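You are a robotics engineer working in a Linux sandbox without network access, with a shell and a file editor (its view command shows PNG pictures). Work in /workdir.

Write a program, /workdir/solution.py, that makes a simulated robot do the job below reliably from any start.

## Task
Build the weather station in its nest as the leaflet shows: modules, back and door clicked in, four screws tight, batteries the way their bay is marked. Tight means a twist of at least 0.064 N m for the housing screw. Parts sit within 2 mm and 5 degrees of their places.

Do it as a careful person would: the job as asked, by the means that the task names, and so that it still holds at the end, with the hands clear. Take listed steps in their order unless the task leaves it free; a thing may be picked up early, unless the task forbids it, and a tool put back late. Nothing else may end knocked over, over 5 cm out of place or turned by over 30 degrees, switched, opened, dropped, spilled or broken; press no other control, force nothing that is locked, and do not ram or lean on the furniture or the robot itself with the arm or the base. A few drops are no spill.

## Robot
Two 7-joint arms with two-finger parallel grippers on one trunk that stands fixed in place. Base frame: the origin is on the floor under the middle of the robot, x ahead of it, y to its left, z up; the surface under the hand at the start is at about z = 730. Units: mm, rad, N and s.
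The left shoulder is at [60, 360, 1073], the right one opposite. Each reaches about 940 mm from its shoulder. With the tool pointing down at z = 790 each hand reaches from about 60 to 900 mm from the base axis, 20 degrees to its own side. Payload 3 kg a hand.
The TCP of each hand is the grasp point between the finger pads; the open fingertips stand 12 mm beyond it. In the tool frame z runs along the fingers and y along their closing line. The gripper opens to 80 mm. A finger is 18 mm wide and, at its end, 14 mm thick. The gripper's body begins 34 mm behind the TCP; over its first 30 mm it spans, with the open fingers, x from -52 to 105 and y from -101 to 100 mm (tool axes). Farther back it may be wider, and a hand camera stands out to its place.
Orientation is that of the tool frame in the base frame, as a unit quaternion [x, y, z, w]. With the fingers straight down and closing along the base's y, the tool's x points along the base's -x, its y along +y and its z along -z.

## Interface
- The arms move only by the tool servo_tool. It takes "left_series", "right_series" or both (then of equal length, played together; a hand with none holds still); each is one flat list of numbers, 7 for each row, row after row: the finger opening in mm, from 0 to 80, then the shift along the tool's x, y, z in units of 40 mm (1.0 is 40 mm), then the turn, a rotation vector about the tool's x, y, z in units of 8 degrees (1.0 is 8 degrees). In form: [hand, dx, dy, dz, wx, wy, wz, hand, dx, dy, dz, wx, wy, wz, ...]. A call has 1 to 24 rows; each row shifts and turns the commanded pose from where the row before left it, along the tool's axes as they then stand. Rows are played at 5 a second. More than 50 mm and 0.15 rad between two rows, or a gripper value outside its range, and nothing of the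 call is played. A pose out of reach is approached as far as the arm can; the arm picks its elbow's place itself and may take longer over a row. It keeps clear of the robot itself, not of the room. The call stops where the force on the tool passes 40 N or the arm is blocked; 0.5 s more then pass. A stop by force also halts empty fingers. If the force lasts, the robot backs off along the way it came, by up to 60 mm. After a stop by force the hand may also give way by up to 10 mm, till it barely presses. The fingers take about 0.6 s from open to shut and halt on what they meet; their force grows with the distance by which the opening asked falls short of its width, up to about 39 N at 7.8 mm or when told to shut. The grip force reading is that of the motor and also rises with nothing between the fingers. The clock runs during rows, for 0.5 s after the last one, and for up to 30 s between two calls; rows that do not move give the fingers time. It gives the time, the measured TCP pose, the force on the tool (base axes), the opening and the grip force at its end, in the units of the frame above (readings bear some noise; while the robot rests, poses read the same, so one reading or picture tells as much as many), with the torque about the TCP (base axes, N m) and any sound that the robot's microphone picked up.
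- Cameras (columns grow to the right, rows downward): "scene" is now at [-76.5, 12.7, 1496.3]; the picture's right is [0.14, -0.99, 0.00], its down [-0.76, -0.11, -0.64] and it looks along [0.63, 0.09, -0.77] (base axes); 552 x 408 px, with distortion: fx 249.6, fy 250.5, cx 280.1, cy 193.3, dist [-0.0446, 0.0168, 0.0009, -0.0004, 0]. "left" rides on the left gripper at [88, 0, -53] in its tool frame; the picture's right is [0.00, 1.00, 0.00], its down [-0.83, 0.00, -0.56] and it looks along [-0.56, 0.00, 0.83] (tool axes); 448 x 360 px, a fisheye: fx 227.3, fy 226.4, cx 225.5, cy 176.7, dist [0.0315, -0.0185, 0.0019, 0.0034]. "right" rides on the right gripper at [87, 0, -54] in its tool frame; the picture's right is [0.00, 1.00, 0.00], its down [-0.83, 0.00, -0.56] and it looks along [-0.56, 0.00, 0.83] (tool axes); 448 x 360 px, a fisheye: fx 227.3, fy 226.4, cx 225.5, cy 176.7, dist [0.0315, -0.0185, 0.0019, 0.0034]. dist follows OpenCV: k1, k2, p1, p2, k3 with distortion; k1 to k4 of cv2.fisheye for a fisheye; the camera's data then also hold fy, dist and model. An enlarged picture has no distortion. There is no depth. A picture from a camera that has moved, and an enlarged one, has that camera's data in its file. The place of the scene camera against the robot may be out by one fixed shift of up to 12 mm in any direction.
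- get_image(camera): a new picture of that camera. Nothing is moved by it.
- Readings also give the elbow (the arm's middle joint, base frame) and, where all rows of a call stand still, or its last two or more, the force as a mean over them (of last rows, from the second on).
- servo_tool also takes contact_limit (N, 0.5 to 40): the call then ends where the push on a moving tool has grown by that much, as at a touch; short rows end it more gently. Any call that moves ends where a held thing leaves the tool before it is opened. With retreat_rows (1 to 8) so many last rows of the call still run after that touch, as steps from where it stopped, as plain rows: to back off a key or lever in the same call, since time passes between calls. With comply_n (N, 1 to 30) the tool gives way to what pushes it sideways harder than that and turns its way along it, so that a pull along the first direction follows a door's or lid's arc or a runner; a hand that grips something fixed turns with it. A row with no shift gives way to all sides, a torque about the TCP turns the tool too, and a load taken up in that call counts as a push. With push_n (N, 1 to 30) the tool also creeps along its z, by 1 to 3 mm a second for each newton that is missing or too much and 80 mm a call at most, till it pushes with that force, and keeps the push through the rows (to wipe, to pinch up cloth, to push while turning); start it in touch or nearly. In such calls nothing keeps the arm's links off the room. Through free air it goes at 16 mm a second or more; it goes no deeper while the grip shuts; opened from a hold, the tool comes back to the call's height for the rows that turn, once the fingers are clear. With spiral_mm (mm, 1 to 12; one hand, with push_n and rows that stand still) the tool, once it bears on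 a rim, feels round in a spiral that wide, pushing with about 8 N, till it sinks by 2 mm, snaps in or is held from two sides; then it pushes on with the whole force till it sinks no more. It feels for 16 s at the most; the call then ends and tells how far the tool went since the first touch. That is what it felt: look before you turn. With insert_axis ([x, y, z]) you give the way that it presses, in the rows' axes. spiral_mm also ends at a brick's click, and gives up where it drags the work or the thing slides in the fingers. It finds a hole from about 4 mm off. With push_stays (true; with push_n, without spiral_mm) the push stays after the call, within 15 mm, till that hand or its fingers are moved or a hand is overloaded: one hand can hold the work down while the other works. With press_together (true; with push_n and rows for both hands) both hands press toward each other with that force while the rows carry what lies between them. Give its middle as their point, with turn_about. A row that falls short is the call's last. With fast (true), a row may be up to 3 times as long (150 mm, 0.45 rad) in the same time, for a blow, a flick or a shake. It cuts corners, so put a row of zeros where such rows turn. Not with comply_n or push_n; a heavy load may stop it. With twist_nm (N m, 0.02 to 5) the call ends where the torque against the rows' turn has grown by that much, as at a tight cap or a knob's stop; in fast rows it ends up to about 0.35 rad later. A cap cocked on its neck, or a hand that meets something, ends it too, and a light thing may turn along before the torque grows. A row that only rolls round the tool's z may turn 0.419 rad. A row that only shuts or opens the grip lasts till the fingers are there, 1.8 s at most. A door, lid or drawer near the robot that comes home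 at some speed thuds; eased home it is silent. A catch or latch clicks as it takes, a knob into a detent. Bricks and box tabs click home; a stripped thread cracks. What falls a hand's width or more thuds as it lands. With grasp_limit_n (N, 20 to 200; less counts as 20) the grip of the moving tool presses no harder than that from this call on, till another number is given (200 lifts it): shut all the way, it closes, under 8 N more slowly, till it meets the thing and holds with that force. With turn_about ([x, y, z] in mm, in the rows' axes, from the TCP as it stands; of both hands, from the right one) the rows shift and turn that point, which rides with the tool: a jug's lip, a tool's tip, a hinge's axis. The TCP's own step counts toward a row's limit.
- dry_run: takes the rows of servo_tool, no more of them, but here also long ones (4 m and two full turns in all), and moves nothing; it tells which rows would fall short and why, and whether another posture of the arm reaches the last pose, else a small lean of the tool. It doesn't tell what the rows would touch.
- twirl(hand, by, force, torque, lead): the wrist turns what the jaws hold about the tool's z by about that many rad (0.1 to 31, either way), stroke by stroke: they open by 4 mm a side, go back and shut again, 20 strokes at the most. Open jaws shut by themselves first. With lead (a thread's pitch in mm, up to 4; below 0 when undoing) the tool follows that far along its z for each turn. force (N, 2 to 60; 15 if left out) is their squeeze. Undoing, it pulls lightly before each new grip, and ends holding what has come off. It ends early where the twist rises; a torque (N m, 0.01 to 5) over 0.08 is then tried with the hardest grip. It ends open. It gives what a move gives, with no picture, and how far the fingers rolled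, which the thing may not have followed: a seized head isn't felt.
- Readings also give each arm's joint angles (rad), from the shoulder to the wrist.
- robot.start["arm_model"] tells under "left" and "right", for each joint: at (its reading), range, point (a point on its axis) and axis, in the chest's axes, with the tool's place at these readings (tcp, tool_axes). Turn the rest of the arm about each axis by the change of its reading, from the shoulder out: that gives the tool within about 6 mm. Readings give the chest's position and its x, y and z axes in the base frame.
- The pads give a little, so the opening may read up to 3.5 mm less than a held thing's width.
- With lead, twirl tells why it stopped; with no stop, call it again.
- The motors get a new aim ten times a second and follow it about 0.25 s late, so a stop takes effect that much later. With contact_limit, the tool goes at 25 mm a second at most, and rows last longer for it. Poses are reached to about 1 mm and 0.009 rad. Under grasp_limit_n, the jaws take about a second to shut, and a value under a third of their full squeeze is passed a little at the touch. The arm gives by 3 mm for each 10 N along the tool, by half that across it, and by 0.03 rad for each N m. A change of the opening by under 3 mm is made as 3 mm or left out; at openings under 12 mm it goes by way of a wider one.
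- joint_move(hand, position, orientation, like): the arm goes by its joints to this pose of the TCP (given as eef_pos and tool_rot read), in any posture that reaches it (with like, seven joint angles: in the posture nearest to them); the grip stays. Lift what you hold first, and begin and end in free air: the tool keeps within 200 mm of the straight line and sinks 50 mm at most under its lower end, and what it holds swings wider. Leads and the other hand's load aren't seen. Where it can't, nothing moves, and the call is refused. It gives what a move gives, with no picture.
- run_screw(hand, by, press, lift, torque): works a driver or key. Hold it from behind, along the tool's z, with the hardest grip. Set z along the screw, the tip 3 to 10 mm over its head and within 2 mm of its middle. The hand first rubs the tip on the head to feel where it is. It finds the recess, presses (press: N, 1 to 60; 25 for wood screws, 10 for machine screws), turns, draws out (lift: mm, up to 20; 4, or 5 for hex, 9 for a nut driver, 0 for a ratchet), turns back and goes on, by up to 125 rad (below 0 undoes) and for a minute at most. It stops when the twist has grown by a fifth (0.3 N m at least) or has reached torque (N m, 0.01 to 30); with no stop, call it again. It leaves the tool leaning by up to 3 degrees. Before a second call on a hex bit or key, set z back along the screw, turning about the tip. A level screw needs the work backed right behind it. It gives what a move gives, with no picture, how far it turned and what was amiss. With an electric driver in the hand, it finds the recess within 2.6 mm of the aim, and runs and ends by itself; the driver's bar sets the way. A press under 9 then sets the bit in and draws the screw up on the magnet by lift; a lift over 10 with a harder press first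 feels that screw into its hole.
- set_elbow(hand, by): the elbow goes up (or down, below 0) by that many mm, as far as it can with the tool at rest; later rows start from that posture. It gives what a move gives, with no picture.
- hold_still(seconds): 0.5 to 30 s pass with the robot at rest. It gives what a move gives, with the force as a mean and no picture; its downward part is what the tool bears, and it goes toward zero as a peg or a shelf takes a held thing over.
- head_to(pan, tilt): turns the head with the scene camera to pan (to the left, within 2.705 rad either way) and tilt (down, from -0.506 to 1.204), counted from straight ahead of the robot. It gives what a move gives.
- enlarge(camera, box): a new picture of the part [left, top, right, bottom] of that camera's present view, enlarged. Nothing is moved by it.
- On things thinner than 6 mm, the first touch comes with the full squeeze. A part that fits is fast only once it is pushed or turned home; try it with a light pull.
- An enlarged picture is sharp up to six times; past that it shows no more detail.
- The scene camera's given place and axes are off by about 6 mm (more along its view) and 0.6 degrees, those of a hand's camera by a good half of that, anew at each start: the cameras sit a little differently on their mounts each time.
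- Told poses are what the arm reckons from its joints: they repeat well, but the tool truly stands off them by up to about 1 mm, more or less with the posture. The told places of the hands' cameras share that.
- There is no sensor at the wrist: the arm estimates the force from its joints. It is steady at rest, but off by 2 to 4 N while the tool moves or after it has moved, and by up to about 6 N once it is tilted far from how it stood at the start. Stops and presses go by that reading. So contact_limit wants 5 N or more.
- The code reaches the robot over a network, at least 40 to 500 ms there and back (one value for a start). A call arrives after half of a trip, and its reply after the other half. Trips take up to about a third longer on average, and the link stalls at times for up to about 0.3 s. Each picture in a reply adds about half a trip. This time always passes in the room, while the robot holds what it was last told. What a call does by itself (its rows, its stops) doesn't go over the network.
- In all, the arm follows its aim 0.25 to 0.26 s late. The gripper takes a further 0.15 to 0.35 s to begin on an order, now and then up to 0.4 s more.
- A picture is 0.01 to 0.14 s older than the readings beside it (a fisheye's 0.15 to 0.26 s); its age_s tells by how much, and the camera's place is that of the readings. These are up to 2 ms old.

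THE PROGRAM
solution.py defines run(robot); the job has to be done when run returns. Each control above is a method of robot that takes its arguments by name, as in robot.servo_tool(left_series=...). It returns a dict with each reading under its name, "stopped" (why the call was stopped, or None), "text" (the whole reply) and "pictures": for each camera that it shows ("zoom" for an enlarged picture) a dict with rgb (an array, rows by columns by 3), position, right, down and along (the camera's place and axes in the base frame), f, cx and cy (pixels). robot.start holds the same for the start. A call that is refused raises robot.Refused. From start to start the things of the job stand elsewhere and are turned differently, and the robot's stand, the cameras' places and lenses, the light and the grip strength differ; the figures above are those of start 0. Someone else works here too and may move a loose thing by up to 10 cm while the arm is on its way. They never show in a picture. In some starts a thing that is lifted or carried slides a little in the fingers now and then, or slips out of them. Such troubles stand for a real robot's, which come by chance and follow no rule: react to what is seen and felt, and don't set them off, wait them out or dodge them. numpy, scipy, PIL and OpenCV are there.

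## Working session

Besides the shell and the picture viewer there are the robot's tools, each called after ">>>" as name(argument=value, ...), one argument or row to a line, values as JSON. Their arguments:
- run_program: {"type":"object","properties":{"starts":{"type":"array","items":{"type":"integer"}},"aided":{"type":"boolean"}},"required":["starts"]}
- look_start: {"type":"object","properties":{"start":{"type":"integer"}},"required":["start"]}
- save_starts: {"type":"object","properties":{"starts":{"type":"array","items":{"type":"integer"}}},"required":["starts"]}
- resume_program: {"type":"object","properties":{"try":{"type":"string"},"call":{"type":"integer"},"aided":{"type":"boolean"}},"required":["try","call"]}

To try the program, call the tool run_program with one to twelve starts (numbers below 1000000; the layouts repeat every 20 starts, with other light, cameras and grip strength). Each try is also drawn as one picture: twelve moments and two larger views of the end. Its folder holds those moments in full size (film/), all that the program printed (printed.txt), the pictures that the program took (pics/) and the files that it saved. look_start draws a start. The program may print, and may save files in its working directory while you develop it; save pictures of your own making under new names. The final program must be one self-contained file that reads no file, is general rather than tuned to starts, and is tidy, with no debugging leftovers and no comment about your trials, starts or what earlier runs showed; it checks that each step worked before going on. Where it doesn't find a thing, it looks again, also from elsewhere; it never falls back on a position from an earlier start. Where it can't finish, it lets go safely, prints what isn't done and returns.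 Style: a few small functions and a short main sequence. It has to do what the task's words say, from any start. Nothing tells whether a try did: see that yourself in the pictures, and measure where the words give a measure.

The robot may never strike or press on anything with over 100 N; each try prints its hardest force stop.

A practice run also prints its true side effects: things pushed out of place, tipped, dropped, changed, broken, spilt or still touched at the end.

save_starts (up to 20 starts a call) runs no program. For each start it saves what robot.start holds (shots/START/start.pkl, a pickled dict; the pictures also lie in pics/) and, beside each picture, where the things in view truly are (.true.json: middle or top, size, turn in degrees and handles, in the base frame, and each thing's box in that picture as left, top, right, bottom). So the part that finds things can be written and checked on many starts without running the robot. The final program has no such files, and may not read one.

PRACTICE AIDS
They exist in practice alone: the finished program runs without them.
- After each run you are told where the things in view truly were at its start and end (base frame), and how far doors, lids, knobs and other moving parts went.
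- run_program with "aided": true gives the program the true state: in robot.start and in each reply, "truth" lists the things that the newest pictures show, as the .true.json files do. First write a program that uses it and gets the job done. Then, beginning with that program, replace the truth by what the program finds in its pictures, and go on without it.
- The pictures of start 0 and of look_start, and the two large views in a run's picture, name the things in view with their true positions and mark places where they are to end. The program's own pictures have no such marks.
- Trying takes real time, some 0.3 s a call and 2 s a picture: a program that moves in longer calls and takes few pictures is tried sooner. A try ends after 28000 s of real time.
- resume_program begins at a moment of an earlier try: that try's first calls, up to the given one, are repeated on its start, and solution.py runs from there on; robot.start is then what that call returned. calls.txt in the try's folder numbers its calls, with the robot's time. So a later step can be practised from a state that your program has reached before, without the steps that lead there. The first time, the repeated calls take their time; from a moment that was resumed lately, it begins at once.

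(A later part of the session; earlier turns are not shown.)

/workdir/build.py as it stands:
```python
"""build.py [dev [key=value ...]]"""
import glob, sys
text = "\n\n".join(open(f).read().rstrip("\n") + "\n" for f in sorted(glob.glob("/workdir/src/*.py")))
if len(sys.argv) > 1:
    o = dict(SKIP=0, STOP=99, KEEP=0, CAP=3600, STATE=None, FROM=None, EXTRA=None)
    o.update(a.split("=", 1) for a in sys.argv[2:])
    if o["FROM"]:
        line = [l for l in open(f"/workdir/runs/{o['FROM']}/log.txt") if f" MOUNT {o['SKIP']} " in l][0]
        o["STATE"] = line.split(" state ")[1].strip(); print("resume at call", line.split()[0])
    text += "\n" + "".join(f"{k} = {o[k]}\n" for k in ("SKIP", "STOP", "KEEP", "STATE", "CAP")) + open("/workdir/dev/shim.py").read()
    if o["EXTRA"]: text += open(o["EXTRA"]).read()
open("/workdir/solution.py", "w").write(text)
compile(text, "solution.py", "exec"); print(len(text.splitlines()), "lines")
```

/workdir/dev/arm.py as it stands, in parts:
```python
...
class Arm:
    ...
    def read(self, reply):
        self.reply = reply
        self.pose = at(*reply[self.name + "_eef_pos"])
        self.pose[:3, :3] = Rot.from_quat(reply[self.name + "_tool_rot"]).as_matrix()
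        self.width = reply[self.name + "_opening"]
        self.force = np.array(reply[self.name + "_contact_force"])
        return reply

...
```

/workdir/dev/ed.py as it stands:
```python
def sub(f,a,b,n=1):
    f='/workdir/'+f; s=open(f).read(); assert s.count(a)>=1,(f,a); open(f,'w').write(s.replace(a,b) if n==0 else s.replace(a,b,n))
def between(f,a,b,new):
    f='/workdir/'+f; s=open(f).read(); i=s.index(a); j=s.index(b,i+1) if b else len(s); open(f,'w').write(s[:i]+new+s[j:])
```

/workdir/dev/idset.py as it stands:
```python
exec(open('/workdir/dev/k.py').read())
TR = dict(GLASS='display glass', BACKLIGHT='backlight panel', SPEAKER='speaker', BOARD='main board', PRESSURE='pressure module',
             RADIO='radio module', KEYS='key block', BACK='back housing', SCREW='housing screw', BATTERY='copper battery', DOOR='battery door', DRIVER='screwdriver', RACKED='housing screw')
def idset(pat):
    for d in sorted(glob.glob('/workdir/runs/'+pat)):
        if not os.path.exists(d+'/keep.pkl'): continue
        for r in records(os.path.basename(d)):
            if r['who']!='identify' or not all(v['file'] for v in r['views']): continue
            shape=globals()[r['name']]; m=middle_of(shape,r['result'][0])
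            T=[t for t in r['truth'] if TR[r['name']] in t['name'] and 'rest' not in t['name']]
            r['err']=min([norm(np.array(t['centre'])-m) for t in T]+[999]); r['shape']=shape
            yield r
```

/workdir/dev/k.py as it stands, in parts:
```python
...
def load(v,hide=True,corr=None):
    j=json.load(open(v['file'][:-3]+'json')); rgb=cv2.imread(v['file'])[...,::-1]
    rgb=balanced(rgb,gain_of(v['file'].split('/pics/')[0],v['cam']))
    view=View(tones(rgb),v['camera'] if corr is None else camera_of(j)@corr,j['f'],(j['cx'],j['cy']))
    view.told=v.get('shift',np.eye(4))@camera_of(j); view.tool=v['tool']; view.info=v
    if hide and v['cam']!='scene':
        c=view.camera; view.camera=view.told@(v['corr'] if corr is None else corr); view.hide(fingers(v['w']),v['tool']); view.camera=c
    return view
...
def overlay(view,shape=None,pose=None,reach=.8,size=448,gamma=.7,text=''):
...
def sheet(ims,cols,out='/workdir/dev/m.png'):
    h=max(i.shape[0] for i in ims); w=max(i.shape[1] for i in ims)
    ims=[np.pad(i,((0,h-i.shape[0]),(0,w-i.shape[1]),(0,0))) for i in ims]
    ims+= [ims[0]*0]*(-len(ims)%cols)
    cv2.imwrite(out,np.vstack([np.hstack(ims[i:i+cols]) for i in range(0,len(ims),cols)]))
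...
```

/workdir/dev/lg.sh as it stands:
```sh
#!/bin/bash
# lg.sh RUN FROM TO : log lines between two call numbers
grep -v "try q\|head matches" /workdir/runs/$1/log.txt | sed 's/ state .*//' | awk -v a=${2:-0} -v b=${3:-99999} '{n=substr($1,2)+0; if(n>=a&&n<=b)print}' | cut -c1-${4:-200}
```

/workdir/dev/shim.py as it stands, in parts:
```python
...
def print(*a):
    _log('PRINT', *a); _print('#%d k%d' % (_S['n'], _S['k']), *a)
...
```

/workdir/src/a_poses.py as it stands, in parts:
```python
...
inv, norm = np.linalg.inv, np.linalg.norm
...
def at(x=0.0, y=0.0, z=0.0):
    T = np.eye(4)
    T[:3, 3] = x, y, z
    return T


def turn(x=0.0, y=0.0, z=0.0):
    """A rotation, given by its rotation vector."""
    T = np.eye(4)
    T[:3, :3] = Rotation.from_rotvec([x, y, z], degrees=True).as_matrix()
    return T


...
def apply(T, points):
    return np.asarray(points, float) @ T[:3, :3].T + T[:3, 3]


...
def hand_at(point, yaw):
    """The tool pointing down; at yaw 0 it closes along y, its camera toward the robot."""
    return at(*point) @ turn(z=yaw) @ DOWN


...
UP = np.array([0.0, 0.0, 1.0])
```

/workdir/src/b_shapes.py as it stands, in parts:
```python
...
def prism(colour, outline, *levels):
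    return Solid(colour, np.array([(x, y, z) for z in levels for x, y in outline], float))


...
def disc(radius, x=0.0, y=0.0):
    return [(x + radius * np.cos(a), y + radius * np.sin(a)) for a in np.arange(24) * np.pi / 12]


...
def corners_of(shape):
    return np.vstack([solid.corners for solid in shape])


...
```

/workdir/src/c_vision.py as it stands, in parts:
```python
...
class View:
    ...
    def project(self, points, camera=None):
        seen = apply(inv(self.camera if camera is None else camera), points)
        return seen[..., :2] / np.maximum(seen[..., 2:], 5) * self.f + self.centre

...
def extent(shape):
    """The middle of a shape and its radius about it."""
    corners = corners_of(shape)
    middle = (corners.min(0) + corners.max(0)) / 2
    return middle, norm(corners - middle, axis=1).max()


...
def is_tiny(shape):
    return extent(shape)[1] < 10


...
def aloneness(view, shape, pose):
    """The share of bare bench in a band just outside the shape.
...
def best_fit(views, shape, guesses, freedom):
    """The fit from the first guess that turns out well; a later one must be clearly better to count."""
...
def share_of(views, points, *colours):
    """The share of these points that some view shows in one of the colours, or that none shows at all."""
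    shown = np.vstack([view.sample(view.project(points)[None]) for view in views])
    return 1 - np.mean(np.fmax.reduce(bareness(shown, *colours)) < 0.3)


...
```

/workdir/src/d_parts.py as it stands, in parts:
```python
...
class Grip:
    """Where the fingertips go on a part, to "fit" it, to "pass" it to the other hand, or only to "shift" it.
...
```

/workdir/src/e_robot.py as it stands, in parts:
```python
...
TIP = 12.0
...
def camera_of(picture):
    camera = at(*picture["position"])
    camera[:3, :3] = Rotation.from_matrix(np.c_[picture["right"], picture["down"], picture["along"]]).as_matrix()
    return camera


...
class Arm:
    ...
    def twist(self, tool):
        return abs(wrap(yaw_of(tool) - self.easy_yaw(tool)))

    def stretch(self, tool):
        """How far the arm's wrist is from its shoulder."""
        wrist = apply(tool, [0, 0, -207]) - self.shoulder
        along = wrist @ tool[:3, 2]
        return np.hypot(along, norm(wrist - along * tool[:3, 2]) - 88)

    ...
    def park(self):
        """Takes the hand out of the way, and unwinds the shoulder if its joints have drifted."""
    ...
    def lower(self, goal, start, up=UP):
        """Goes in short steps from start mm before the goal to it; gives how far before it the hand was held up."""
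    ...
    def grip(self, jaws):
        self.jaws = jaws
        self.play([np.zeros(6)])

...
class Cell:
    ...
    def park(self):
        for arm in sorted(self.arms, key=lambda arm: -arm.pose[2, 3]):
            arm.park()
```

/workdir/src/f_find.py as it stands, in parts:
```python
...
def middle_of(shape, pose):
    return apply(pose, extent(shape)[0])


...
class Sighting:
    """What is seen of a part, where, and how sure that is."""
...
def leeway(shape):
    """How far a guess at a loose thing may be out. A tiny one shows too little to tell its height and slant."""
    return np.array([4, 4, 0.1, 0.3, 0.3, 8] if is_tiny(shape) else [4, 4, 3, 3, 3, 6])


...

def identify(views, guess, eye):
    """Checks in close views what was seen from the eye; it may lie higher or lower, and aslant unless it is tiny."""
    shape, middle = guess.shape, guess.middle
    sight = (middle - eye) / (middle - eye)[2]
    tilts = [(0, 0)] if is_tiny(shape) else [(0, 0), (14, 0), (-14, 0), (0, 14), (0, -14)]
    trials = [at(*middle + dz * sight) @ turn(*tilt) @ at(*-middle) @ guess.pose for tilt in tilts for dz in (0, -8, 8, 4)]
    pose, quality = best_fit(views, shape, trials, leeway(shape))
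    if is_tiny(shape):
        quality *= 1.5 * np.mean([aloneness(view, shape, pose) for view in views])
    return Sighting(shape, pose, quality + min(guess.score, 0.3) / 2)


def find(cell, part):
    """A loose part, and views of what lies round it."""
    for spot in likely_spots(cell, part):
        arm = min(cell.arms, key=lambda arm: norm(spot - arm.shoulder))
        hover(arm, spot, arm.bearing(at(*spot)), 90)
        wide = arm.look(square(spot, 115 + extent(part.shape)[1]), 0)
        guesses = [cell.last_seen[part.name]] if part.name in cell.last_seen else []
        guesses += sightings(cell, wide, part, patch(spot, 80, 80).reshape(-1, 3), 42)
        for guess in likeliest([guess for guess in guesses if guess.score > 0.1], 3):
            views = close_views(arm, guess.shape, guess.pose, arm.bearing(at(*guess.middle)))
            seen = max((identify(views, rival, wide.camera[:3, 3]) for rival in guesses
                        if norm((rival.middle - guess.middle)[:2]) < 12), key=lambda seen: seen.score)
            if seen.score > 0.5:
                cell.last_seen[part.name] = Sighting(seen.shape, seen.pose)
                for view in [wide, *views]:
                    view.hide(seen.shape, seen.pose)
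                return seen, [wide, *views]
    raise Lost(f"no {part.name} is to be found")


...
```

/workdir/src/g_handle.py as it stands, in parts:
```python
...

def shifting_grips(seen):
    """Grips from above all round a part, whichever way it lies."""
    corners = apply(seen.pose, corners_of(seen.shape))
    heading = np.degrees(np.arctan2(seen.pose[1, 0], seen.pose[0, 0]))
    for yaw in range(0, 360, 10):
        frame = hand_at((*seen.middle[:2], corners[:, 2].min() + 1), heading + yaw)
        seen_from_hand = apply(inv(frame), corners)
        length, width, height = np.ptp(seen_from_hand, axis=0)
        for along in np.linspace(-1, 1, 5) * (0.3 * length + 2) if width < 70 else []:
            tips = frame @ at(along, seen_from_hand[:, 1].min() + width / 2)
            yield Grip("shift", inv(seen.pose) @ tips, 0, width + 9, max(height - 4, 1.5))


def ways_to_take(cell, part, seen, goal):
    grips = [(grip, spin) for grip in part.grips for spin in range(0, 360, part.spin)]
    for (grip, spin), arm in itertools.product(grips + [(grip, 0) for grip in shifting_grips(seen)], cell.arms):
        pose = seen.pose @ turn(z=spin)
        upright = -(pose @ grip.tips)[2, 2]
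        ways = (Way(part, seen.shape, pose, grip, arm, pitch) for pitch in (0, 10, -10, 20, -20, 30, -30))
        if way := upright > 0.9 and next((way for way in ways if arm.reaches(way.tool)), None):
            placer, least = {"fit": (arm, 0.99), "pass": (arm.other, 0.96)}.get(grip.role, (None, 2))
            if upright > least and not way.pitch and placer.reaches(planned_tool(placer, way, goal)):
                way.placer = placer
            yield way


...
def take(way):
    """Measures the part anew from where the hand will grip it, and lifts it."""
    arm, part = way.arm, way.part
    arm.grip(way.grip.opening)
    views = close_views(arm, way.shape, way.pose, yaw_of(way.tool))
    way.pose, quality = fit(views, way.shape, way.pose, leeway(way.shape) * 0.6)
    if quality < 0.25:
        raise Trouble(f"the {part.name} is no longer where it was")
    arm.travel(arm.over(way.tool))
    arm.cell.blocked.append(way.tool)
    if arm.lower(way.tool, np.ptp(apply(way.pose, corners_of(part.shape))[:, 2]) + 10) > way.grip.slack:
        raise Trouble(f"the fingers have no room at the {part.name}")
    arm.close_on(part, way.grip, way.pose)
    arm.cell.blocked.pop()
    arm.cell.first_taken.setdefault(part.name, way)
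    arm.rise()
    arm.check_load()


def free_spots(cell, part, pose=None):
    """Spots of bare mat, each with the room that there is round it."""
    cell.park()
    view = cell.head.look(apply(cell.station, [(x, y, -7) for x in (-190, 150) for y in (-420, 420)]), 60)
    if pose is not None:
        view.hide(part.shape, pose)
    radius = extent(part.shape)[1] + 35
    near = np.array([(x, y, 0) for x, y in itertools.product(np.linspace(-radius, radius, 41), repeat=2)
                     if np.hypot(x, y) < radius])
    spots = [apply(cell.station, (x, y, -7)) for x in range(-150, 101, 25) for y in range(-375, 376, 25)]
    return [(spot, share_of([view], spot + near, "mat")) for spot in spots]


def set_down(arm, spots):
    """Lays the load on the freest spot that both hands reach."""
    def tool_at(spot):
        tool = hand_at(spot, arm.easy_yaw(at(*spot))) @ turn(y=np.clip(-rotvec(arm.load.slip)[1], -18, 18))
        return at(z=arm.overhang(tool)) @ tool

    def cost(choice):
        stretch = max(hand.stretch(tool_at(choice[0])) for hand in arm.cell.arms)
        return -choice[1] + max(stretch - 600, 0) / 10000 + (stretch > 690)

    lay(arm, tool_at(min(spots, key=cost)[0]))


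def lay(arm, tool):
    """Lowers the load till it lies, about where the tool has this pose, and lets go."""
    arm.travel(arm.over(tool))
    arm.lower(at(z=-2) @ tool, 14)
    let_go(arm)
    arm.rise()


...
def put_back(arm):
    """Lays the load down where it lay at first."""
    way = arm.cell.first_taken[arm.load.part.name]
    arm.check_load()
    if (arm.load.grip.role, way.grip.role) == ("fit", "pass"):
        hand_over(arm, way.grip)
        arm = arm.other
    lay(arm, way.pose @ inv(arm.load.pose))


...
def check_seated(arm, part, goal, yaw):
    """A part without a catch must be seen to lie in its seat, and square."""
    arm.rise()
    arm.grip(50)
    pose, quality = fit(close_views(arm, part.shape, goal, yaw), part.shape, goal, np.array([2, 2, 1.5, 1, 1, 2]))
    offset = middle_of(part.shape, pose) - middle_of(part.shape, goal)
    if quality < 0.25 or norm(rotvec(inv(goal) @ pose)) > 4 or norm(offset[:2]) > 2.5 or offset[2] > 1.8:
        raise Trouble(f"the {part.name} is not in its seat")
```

View /workdir/dev/m.png

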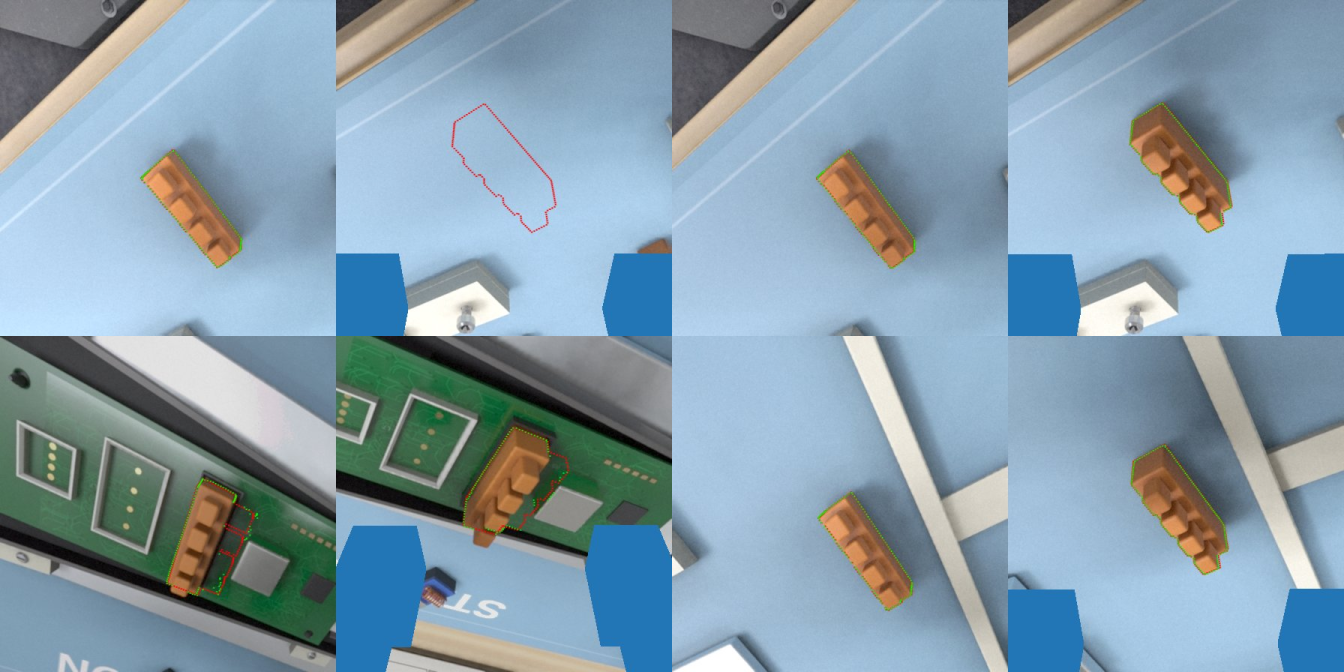

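```bash
cd /workdir && cat > dev/t8.py <<'E'
exec(open('/workdir/dev/idset.py').read())
R=sum([pickle.load(open(f'/workdir/dev/t5_{h}.pkl','rb')) for h in (0,1)],[])
best={}
for r in idset('057*'):
    k=(r['run'],r['n']); best[k]=max(best.get(k,0),r['result'][1])
G={}
for r in R:
    k=(r['run'],r['n'])
    if k not in G or r['qs'][2]>G[k]['qs'][2]: G[k]=r
ims=[]
for k,r in G.items():
    if r['err']<15 and r['qs'][2]<.66 and r['name']!='DRIVER' and best.get(k,0)<.8:
        print(r['name'],k,'err%.0f'%r['err'],np.round(r['qs'],2),'old best %.2f'%best.get(k,0))
        ims+=[overlay(load(v),globals()[r['name']],r['pose'],size=224,text='%s %d %.2f'%(k[0][-3:],k[1],r['qs'][2])) for v in r['views']]
sheet(ims,8)
E
python3 dev/t8.py
```

```text
BATTERY ('054_start214', 902) err2 [0.34 0.54 0.59] old best 0.00
BATTERY ('054_start214', 1041) err12 [0.22 0.24 0.2 ] old best 0.00
BATTERY ('054_start218', 860) err0 [0.5  0.64 0.64] old best 0.00
BATTERY ('057_start301', 1493) err0 [0.59 0.61 0.63] old best 0.73
BATTERY ('053_start211', 983) err1 [0.4  0.61 0.6 ] old best 0.00
BATTERY ('053_start211', 1161) err1 [0.65 0.64 0.65] old best 0.00
BATTERY ('054_start214', 803) err2 [0.65 0.65 0.66] old best 0.00
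BATTERY ('054_start218', 750) err1 [0.59 0.66 0.65] old best 0.00
BATTERY ('057_start308', 1408) err0 [0.64 0.63 0.62] old best 0.78
BATTERY ('057_start308', 1435) err0 [0.65 0.64 0.63] old best 0.78
BATTERY ('057_start308', 1607) err0 [0.56 0.61 0.62] old best 0.71
BATTERY ('057_start310', 1242) err0 [0.65 0.65 0.65] old best 0.79
```

View /workdir/dev/m.png

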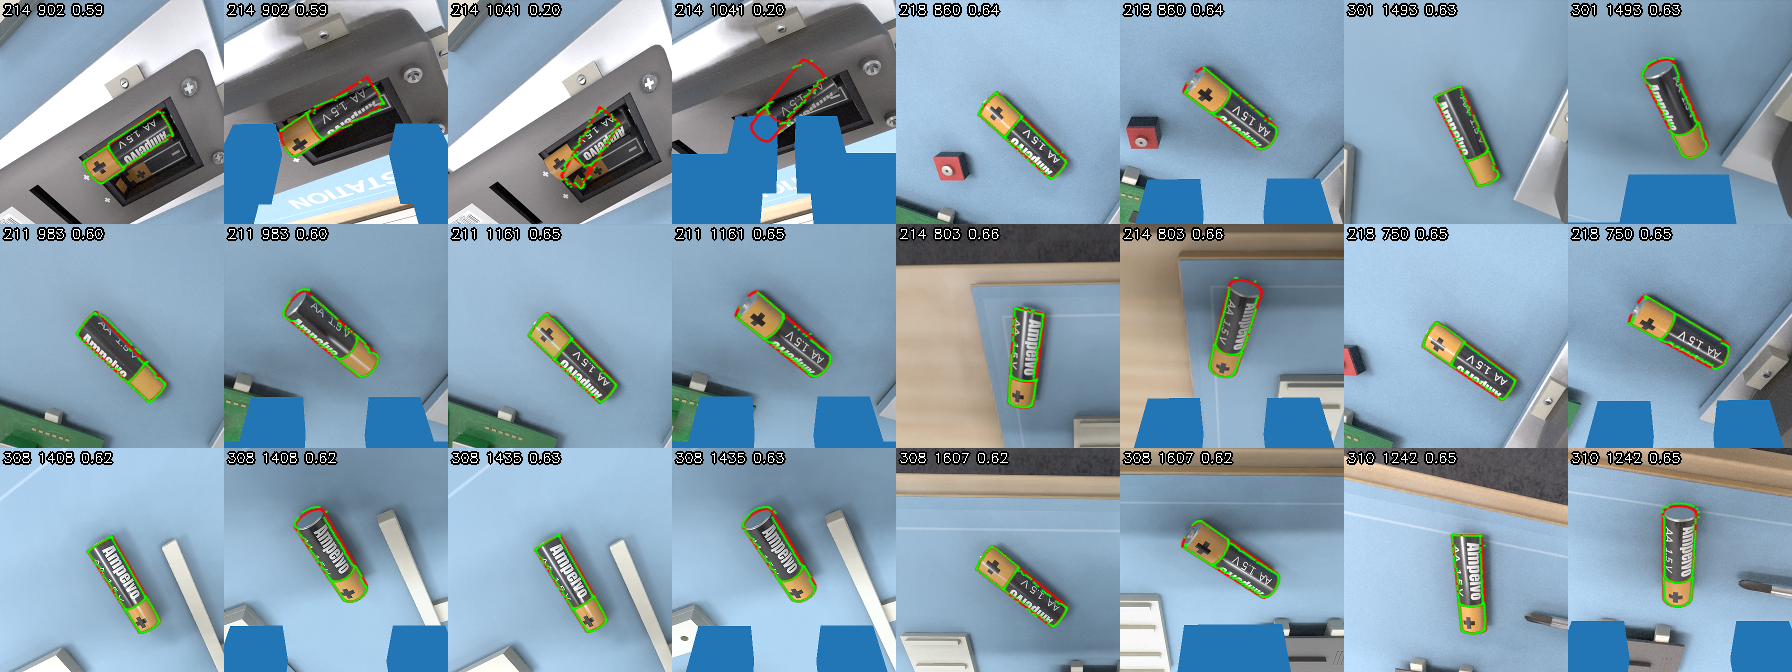

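```bash
cd /workdir && cat > /tmp/e1.py <<'E'
exec(open('/workdir/dev/ed.py').read())
between('src/f_find.py','def identify','def find(', '''def identify(views, guess, eye):
    """Checks in close views what was seen from the eye; it may lie higher or lower, and aslant unless it is tiny."""
    shape, middle = guess.shape, guess.middle
    sight = (middle - eye) / (middle - eye)[2]
    tilts = [(0, 0)] if is_tiny(shape) else [(0, 0), (14, 0), (-14, 0), (0, 14), (0, -14)]
    moves = [at(*dz * sight) @ turn(*tilt) for tilt in tilts for dz in (0, -8, 8, 4)]
    pose, quality = best_fit(views, shape, varied(shape, guess.pose, moves), leeway(shape))
    if is_tiny(shape):
        alone = np.mean([aloneness(view, shape, pose) for view in views])
        return Sighting(shape, pose, 1.5 * quality * alone + min(guess.score, 0.3) / 2)
    moves = [at(), at(4), at(-4), at(0, 4), at(0, -4), turn(z=12), turn(z=-12)]
    for _ in range(2):
        pose, quality = best_fit(views, shape, varied(shape, pose, moves), leeway(shape))
    return Sighting(shape, pose, quality - 0.03)


''')
sub('src/f_find.py','def identify','''def varied(shape, pose, moves):
    pivot = at(*middle_of(shape, pose))
    return [pivot @ move @ inv(pivot) @ pose for move in moves]


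def identify''')
sub('src/g_handle.py','offset[2] > 1.8','offset[2] > 3')
sub('src/g_handle.py','''        arm = arm.other
    lay(arm''','''        arm = arm.other
    arm.park()
    lay(arm''')
between('src/g_handle.py','def shifting_grips','def ways_to_take','''def shifting_grips(seen):
    """Grips from above all round a part, whichever way it lies, in which both pads meet it where it is widest."""
    corners = apply(seen.pose, corners_of(seen.shape))
    heading = np.degrees(np.arctan2(seen.pose[1, 0], seen.pose[0, 0]))
    for yaw in range(0, 360, 10):
        frame = hand_at((*seen.middle[:2], corners[:, 2].min() + 1), heading + yaw)
        x, y, z = apply(inv(frame), corners).T
        sides = x[y < y.min() + 0.5], x[y > y.max() - 0.5]
        for along in np.linspace(-1, 1, 7) * (0.3 * np.ptp(x) + 4):
            if np.ptp(y) < 70 and all(side.min() - 6.5 < along < side.max() + 6.5 for side in sides):
                tips = frame @ at(along, (y.min() + y.max()) / 2)
                yield Grip("shift", inv(seen.pose) @ tips, 0, np.ptp(y) + 9, max(np.ptp(z) / 2, 1.5))


''')
E
python3 /tmp/e1.py; grep -n "def crowding" -A32 src/g_handle.py | head -50; cat > dev/t1b.py <<'E'
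E
dev/lg.sh 057_start304 0 99999 220 | grep -n "PRINT\|TAKE\|force" | head -60
```

```text
62:def crowding(way, views):
63-    """The share of the room for the fingers that other things take up; they are wider further up."""
64-    cell, gap = way.arm.cell, way.grip.opening / 2
65-    tips, knuckles = (apply(way.tool, [(x, side * (gap + y), z) for x in range(-10, 11, 5) for y in span for side in (-1, 1)])
66-                      for span, z in ((range(-1, 16, 2), TIP), (range(0, 43, 6), -6)))
67-    bottom = apply(way.pose, corners_of(way.shape))[:, 2].min()
68-    if bottom < MAT + 4 and in_nest(cell, tips, 6).any():
69-        return 0.5
70-    for name, other in cell.last_seen.items():
71-        points = apply(inv(other.pose), knuckles)
72-        if name != way.part.name and any(((points > solid.corners.min(0)) & (points < solid.corners.max(0))).all(1).any()
73-                                         for solid in other.shape):
74-            return 0.5
75-    low = [colour for colour, top in (("wood", 0), ("mat", MAT), ("cream", MAT + 10)) if top < bottom + 4]
76-    return 1 - share_of(views, tips, *low)
77-
78-
79-def effort(way, views, goals):
80-    """Lower for ways that lead straight to the goals, with room for the fingers and an easy wrist."""
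81-    tool, placer, cell = way.tool, way.placer, way.arm.cell
82-    failures = sum((tool[:3, 1] @ other[:3, 1]) ** 4 for other in cell.blocked if norm((tool - other)[:3, 3]) < 15)
83-    cost = 6 * np.sqrt(crowding(way, views)) + 3 * failures + abs(way.pitch) / 20 + (way.arm.twist(tool) / 180) ** 4
84-    if not placer:
85-        off_middle = norm((apply(tool, (0, 0, TIP)) - middle_of(way.shape, way.pose))[:2])
86-        return cost + 2 + way.arm.stretch(tool) / 1000 + way.grip.opening / 100 + off_middle / 25
87-    ends = [planned_tool(placer, way, goal) for goal in goals]
88-    return (cost + (placer.twist(ends[0]) / 180) ** 4 + max(map(placer.stretch, [tool, *ends])) / 1000
89-            + 0.5 * np.mean([not placer.reaches(end) for end in ends]))
90-
91-
92-def choose(cell, part, goals):
93-    """Finds a part and a way to bring it to the first goal; if it lies badly, it is laid down elsewhere first."""
94-    for _ in range(4):
14:#111 150s  TAKE display glass fit left pitch 0 placer left twist 32 stretch 444 open 53
28:#179 226s  TAKE backlight fit left pitch 0 placer left twist 34 stretch 524 open 53
42:#239 293s  TAKE speaker fit right pitch 0 placer right twist 16 stretch 537 open 24
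71:#352 419s  TAKE main board fit right pitch 0 placer right twist 38 stretch 635 open 28
85:#415 491s  TAKE key block fit right pitch 0 placer right twist 46 stretch 508 open 50
98:#470 556s  TAKE radio module shift left pitch -10 placer None twist 16 stretch 705 open 44
101:#486 578s PRINT Trying again: the radio module was not gripped.
105:#496 599s  TAKE radio module shift left pitch -20 placer None twist 18 stretch 694 open 44
118:#535 658s  TAKE radio module fit right pitch 0 placer right twist 48 stretch 606 open 40
139:#599 744s  TAKE pressure module fit right pitch 0 placer right twist 86 stretch 645 open 24
155:#669 828s  TAKE back fit left pitch 0 placer left twist 37 stretch 636 open 80
174:#758 940s  TAKE screw shift right pitch 0 placer None twist 44 stretch 506 open 19
187:#796 999s  TAKE screw pass left pitch 0 placer right twist 22 stretch 428 open 13
208:#905 1180s  TAKE screw pass left pitch 0 placer right twist 9 stretch 618 open 13
237:#1025 1388s  TAKE screw shift right pitch 0 placer None twist 68 stretch 504 open 25
251:#1063 1444s  TAKE screw pass right pitch 0 placer left twist 91 stretch 598 open 13
271:#1166 1628s  TAKE screw shift right pitch 0 placer None twist 76 stretch 516 open 17
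274:#1178 1643s PRINT Trying again: the fingers have no room at the screw.
279:#1187 1658s  TAKE screw shift right pitch 0 placer None twist 45 stretch 525 open 22
282:#1199 1673s PRINT Trying again: the fingers have no room at the screw.
287:#1208 1687s  TAKE screw shift right pitch 0 placer None twist 35 stretch 522 open 25
289:#1218 1701s     servo_tool right  [561.6, -30.4, 773.6] F [0.2, -1.2, -0.6] T [0.03, 0.28, 0.0] stops so far: 1, the hardest at 41 N | stopped in row 2 (right hand): the force on the tool passed its limit at 41 N (the re
290:#1218 1701s PRINT Trying again: the right hand was stopped: stopped in row 2 (right hand): the force on the tool passed its limit at 41 N (the readings are from after the stop); the commanded pose is now the measured one
295:#1227 1749s  TAKE screw shift right pitch 0 placer None twist 84 stretch 526 open 17
298:#1239 1786s PRINT Trying again: the fingers have no room at the screw.
306:#1252 1868s  TAKE screw pass right pitch 0 placer left twist 86 stretch 515 open 13
309:#1264 1935s PRINT Trying again: the fingers have no room at the screw.
315:#1273 1983s  TAKE screw shift right pitch 0 placer None twist 6 stretch 522 open 25
328:#1310 2132s  TAKE screw pass right pitch 0 placer left twist 81 stretch 604 open 13
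344:#1399 2407s  TAKE screwdriver pass right pitch 0 placer left twist 18 stretch 460 open 39
379:#1513 2722s  TAKE screwdriver pass left pitch 0 placer right twist 177 stretch 563 open 39
409:#1636 2966s  TAKE battery fit right pitch 0 placer right twist 71 stretch 454 open 24
424:#1695 3038s  TAKE battery fit right pitch 0 placer right twist 127 stretch 577 open 24
439:#1756 3112s  TAKE battery door fit right pitch 0 placer right twist 34 stretch 457 open 13
452:#1794 3160s PRINT The weather station is built.
453:#1798 3168s PRINT real 3039 s, cpu 159 s, sim 3168 s
```

```bash
cd /workdir && cat > /tmp/e2.py <<'E'
exec(open('/workdir/dev/ed.py').read())
between('src/g_handle.py','def crowding','    bottom = apply','''def finger_room(way, height):
    """Points in the room that the open fingers need at this height over their tips; they thicken upward."""
    offsets = way.grip.opening / 2 + np.linspace(-1, 15 + 0.56 * height, 9)
    return apply(way.tool, [(x, y, TIP - height) for x in range(-10, 11, 5) for y in np.r_[offsets, -offsets]])


def crowding(way, views):
    """The share of the room for the fingers that other things take up."""
    cell, tips = way.arm.cell, finger_room(way, 0)
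    knuckles = np.vstack([finger_room(way, height) for height in (8, 16, 24, 32)])
''')
sub('src/g_handle.py','''    cost = 6 * np.sqrt(crowding(way, views)) + 3 * failures + abs(way.pitch) / 20 + (way.arm.twist(tool) / 180) ** 4
''','''    crowded = crowding(way, views)
    cost = (min(10 * np.sqrt(crowded), 4.5) + crowded + 3 * failures + abs(way.pitch) / 20
            + (way.arm.twist(tool) / 180) ** 4)
''')
sub('src/g_handle.py','''    if arm.lower(way.tool, np.ptp(apply(way.pose, corners_of(part.shape))[:, 2]) + 10) > way.grip.slack:''',
'''    height = np.ptp(apply(way.pose, corners_of(part.shape))[:, 2])
    if arm.lower(way.tool, max(height + 10, 32)) > way.grip.slack:''')
between('src/g_handle.py','    radius = extent(part.shape)[1] + 35','def set_down','''    rings = [prism("", disc(radius), 0).corners for radius in np.arange(3, extent(part.shape)[1] + 45, 3)]
    spots = [apply(cell.station, (x, y, -7)) for x in range(-150, 101, 25) for y in range(-375, 376, 25)]
    return [(spot, np.cumprod([share_of([view], spot + ring, "mat") for ring in rings]).mean()) for spot in spots]


''')
E
python3 /tmp/e2.py
cat > dev/t9.py <<'E'
exec(open('/workdir/dev/k.py').read())
import time
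class FakeArm(Arm):
    def __init__(s,cell,name,side): s.cell,s.name,s.side=cell,name,side; s.shoulder=np.array([60,360*side,1073]); s.jaws=30; s.load=None
class C:
    def park(s): pass
ims=[]
for run in sorted(glob.glob('/workdir/runs/057*')):
    run=os.path.basename(run); L=open(f'/workdir/runs/{run}/log.txt').read().split('\n')
    st=[l for l in L if ' MOUNT 0 ' in l][0]; S=[np.array(x) for x in eval(st.split(' state ')[1])]
    calls=[l for l in open(f'/workdir/runs/{run}/calls.txt') if 'enlarge' in l]
    pics=sorted(glob.glob(f'/workdir/runs/{run}/pics/*_zoom.png'),key=lambda p:int(os.path.basename(p).split('_')[0]))
    takes=[(int(l.split()[0][1:]),l) for l in L if 'TAKE' in l and 'shift' in l]
    for n,l in takes[:1]+takes[-1:]:
        c=[(c,p) for c,p in zip(calls,pics) if int(c.split()[0])==n]
        if not c: continue
        j=json.load(open(c[0][1][:-3]+'json')); view=load(dict(file=c[0][1],cam='scene',camera=S[1]@camera_of(j),tool=None))
        cell=C(); cell.station=S[0]; cell.arms=[FakeArm(cell,'left',1),FakeArm(cell,'right',-1)]
        cell.head=C(); cell.head.look=lambda *a:view
        part=battery if 'battery' in l else screw if 'screw' in l else radio
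        t=time.time(); spots=free_spots(cell,part); 
        def cost(ch):
            s=max(h.stretch(hand_at(ch[0]+12*UP,0)) for h in cell.arms); return -ch[1]+max(s-600,0)/10000+(s>690)
        b=min(spots,key=cost); im=overlay(view,size=300,text='%s %s %.2f %.1fs'%(run[-3:],part.name,b[1],time.time()-t)); k=300/view.image.shape[0]
        cv2.polylines(im,[np.int32(view.project(b[0]+prism('',disc(extent(part.shape)[1]+20),0).corners)*k)],True,(0,0,255))
        ims.append(im)
sheet(ims[:12],3)
E
python3 dev/t9.py
```

```text
(no output)
```

View /workdir/dev/m.png

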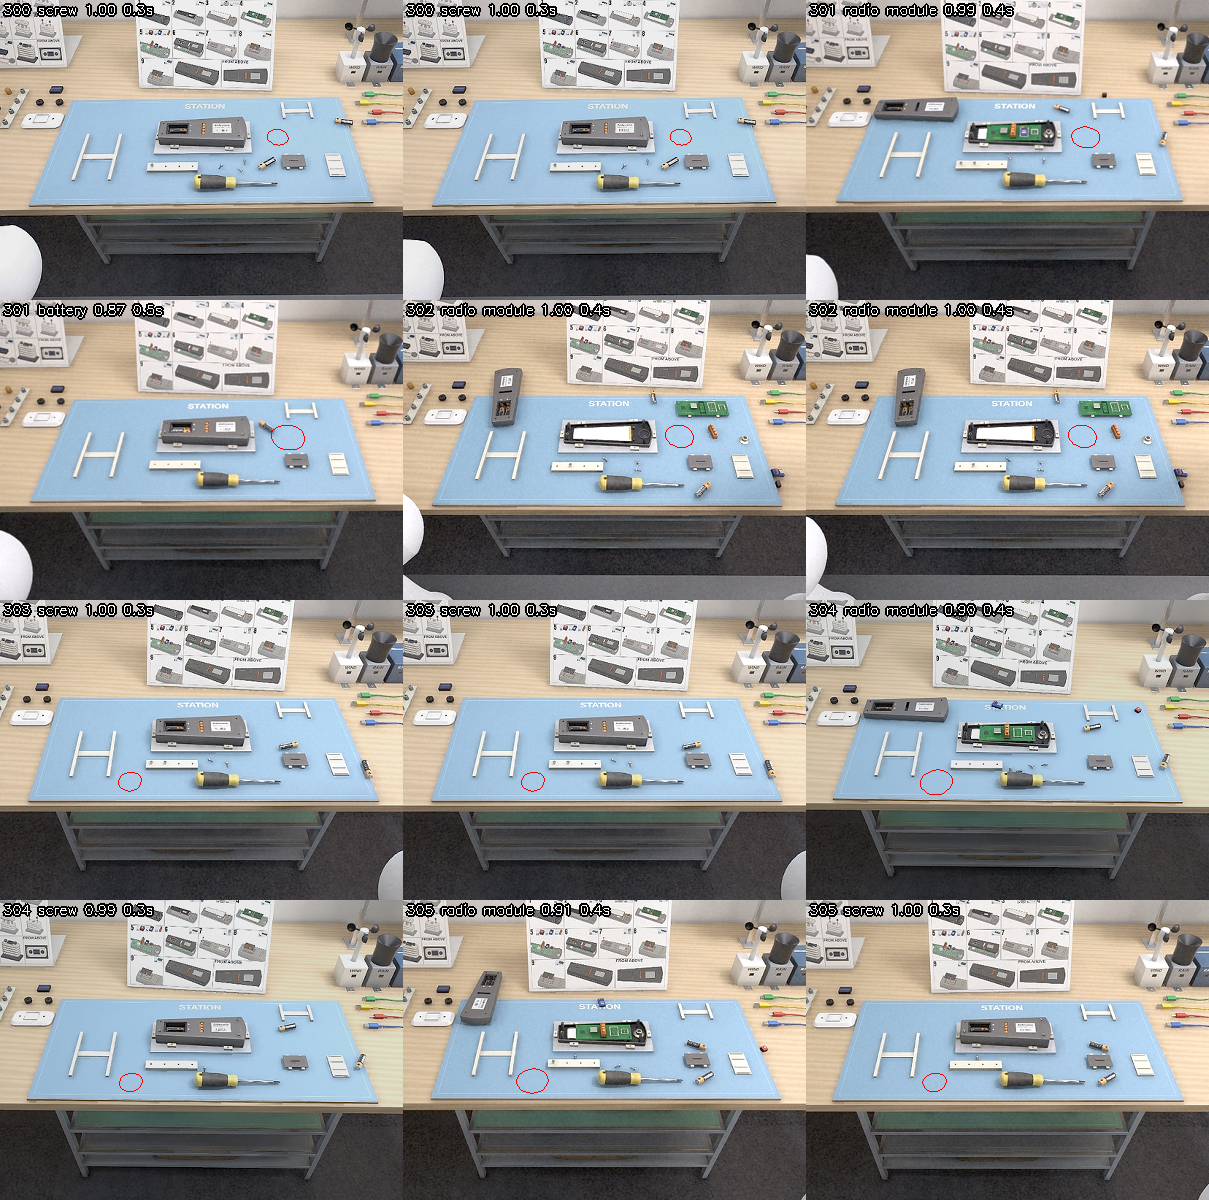

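```bash
cd /workdir && python3 build.py dev CAP=4000
```

```text
1619 lines
```

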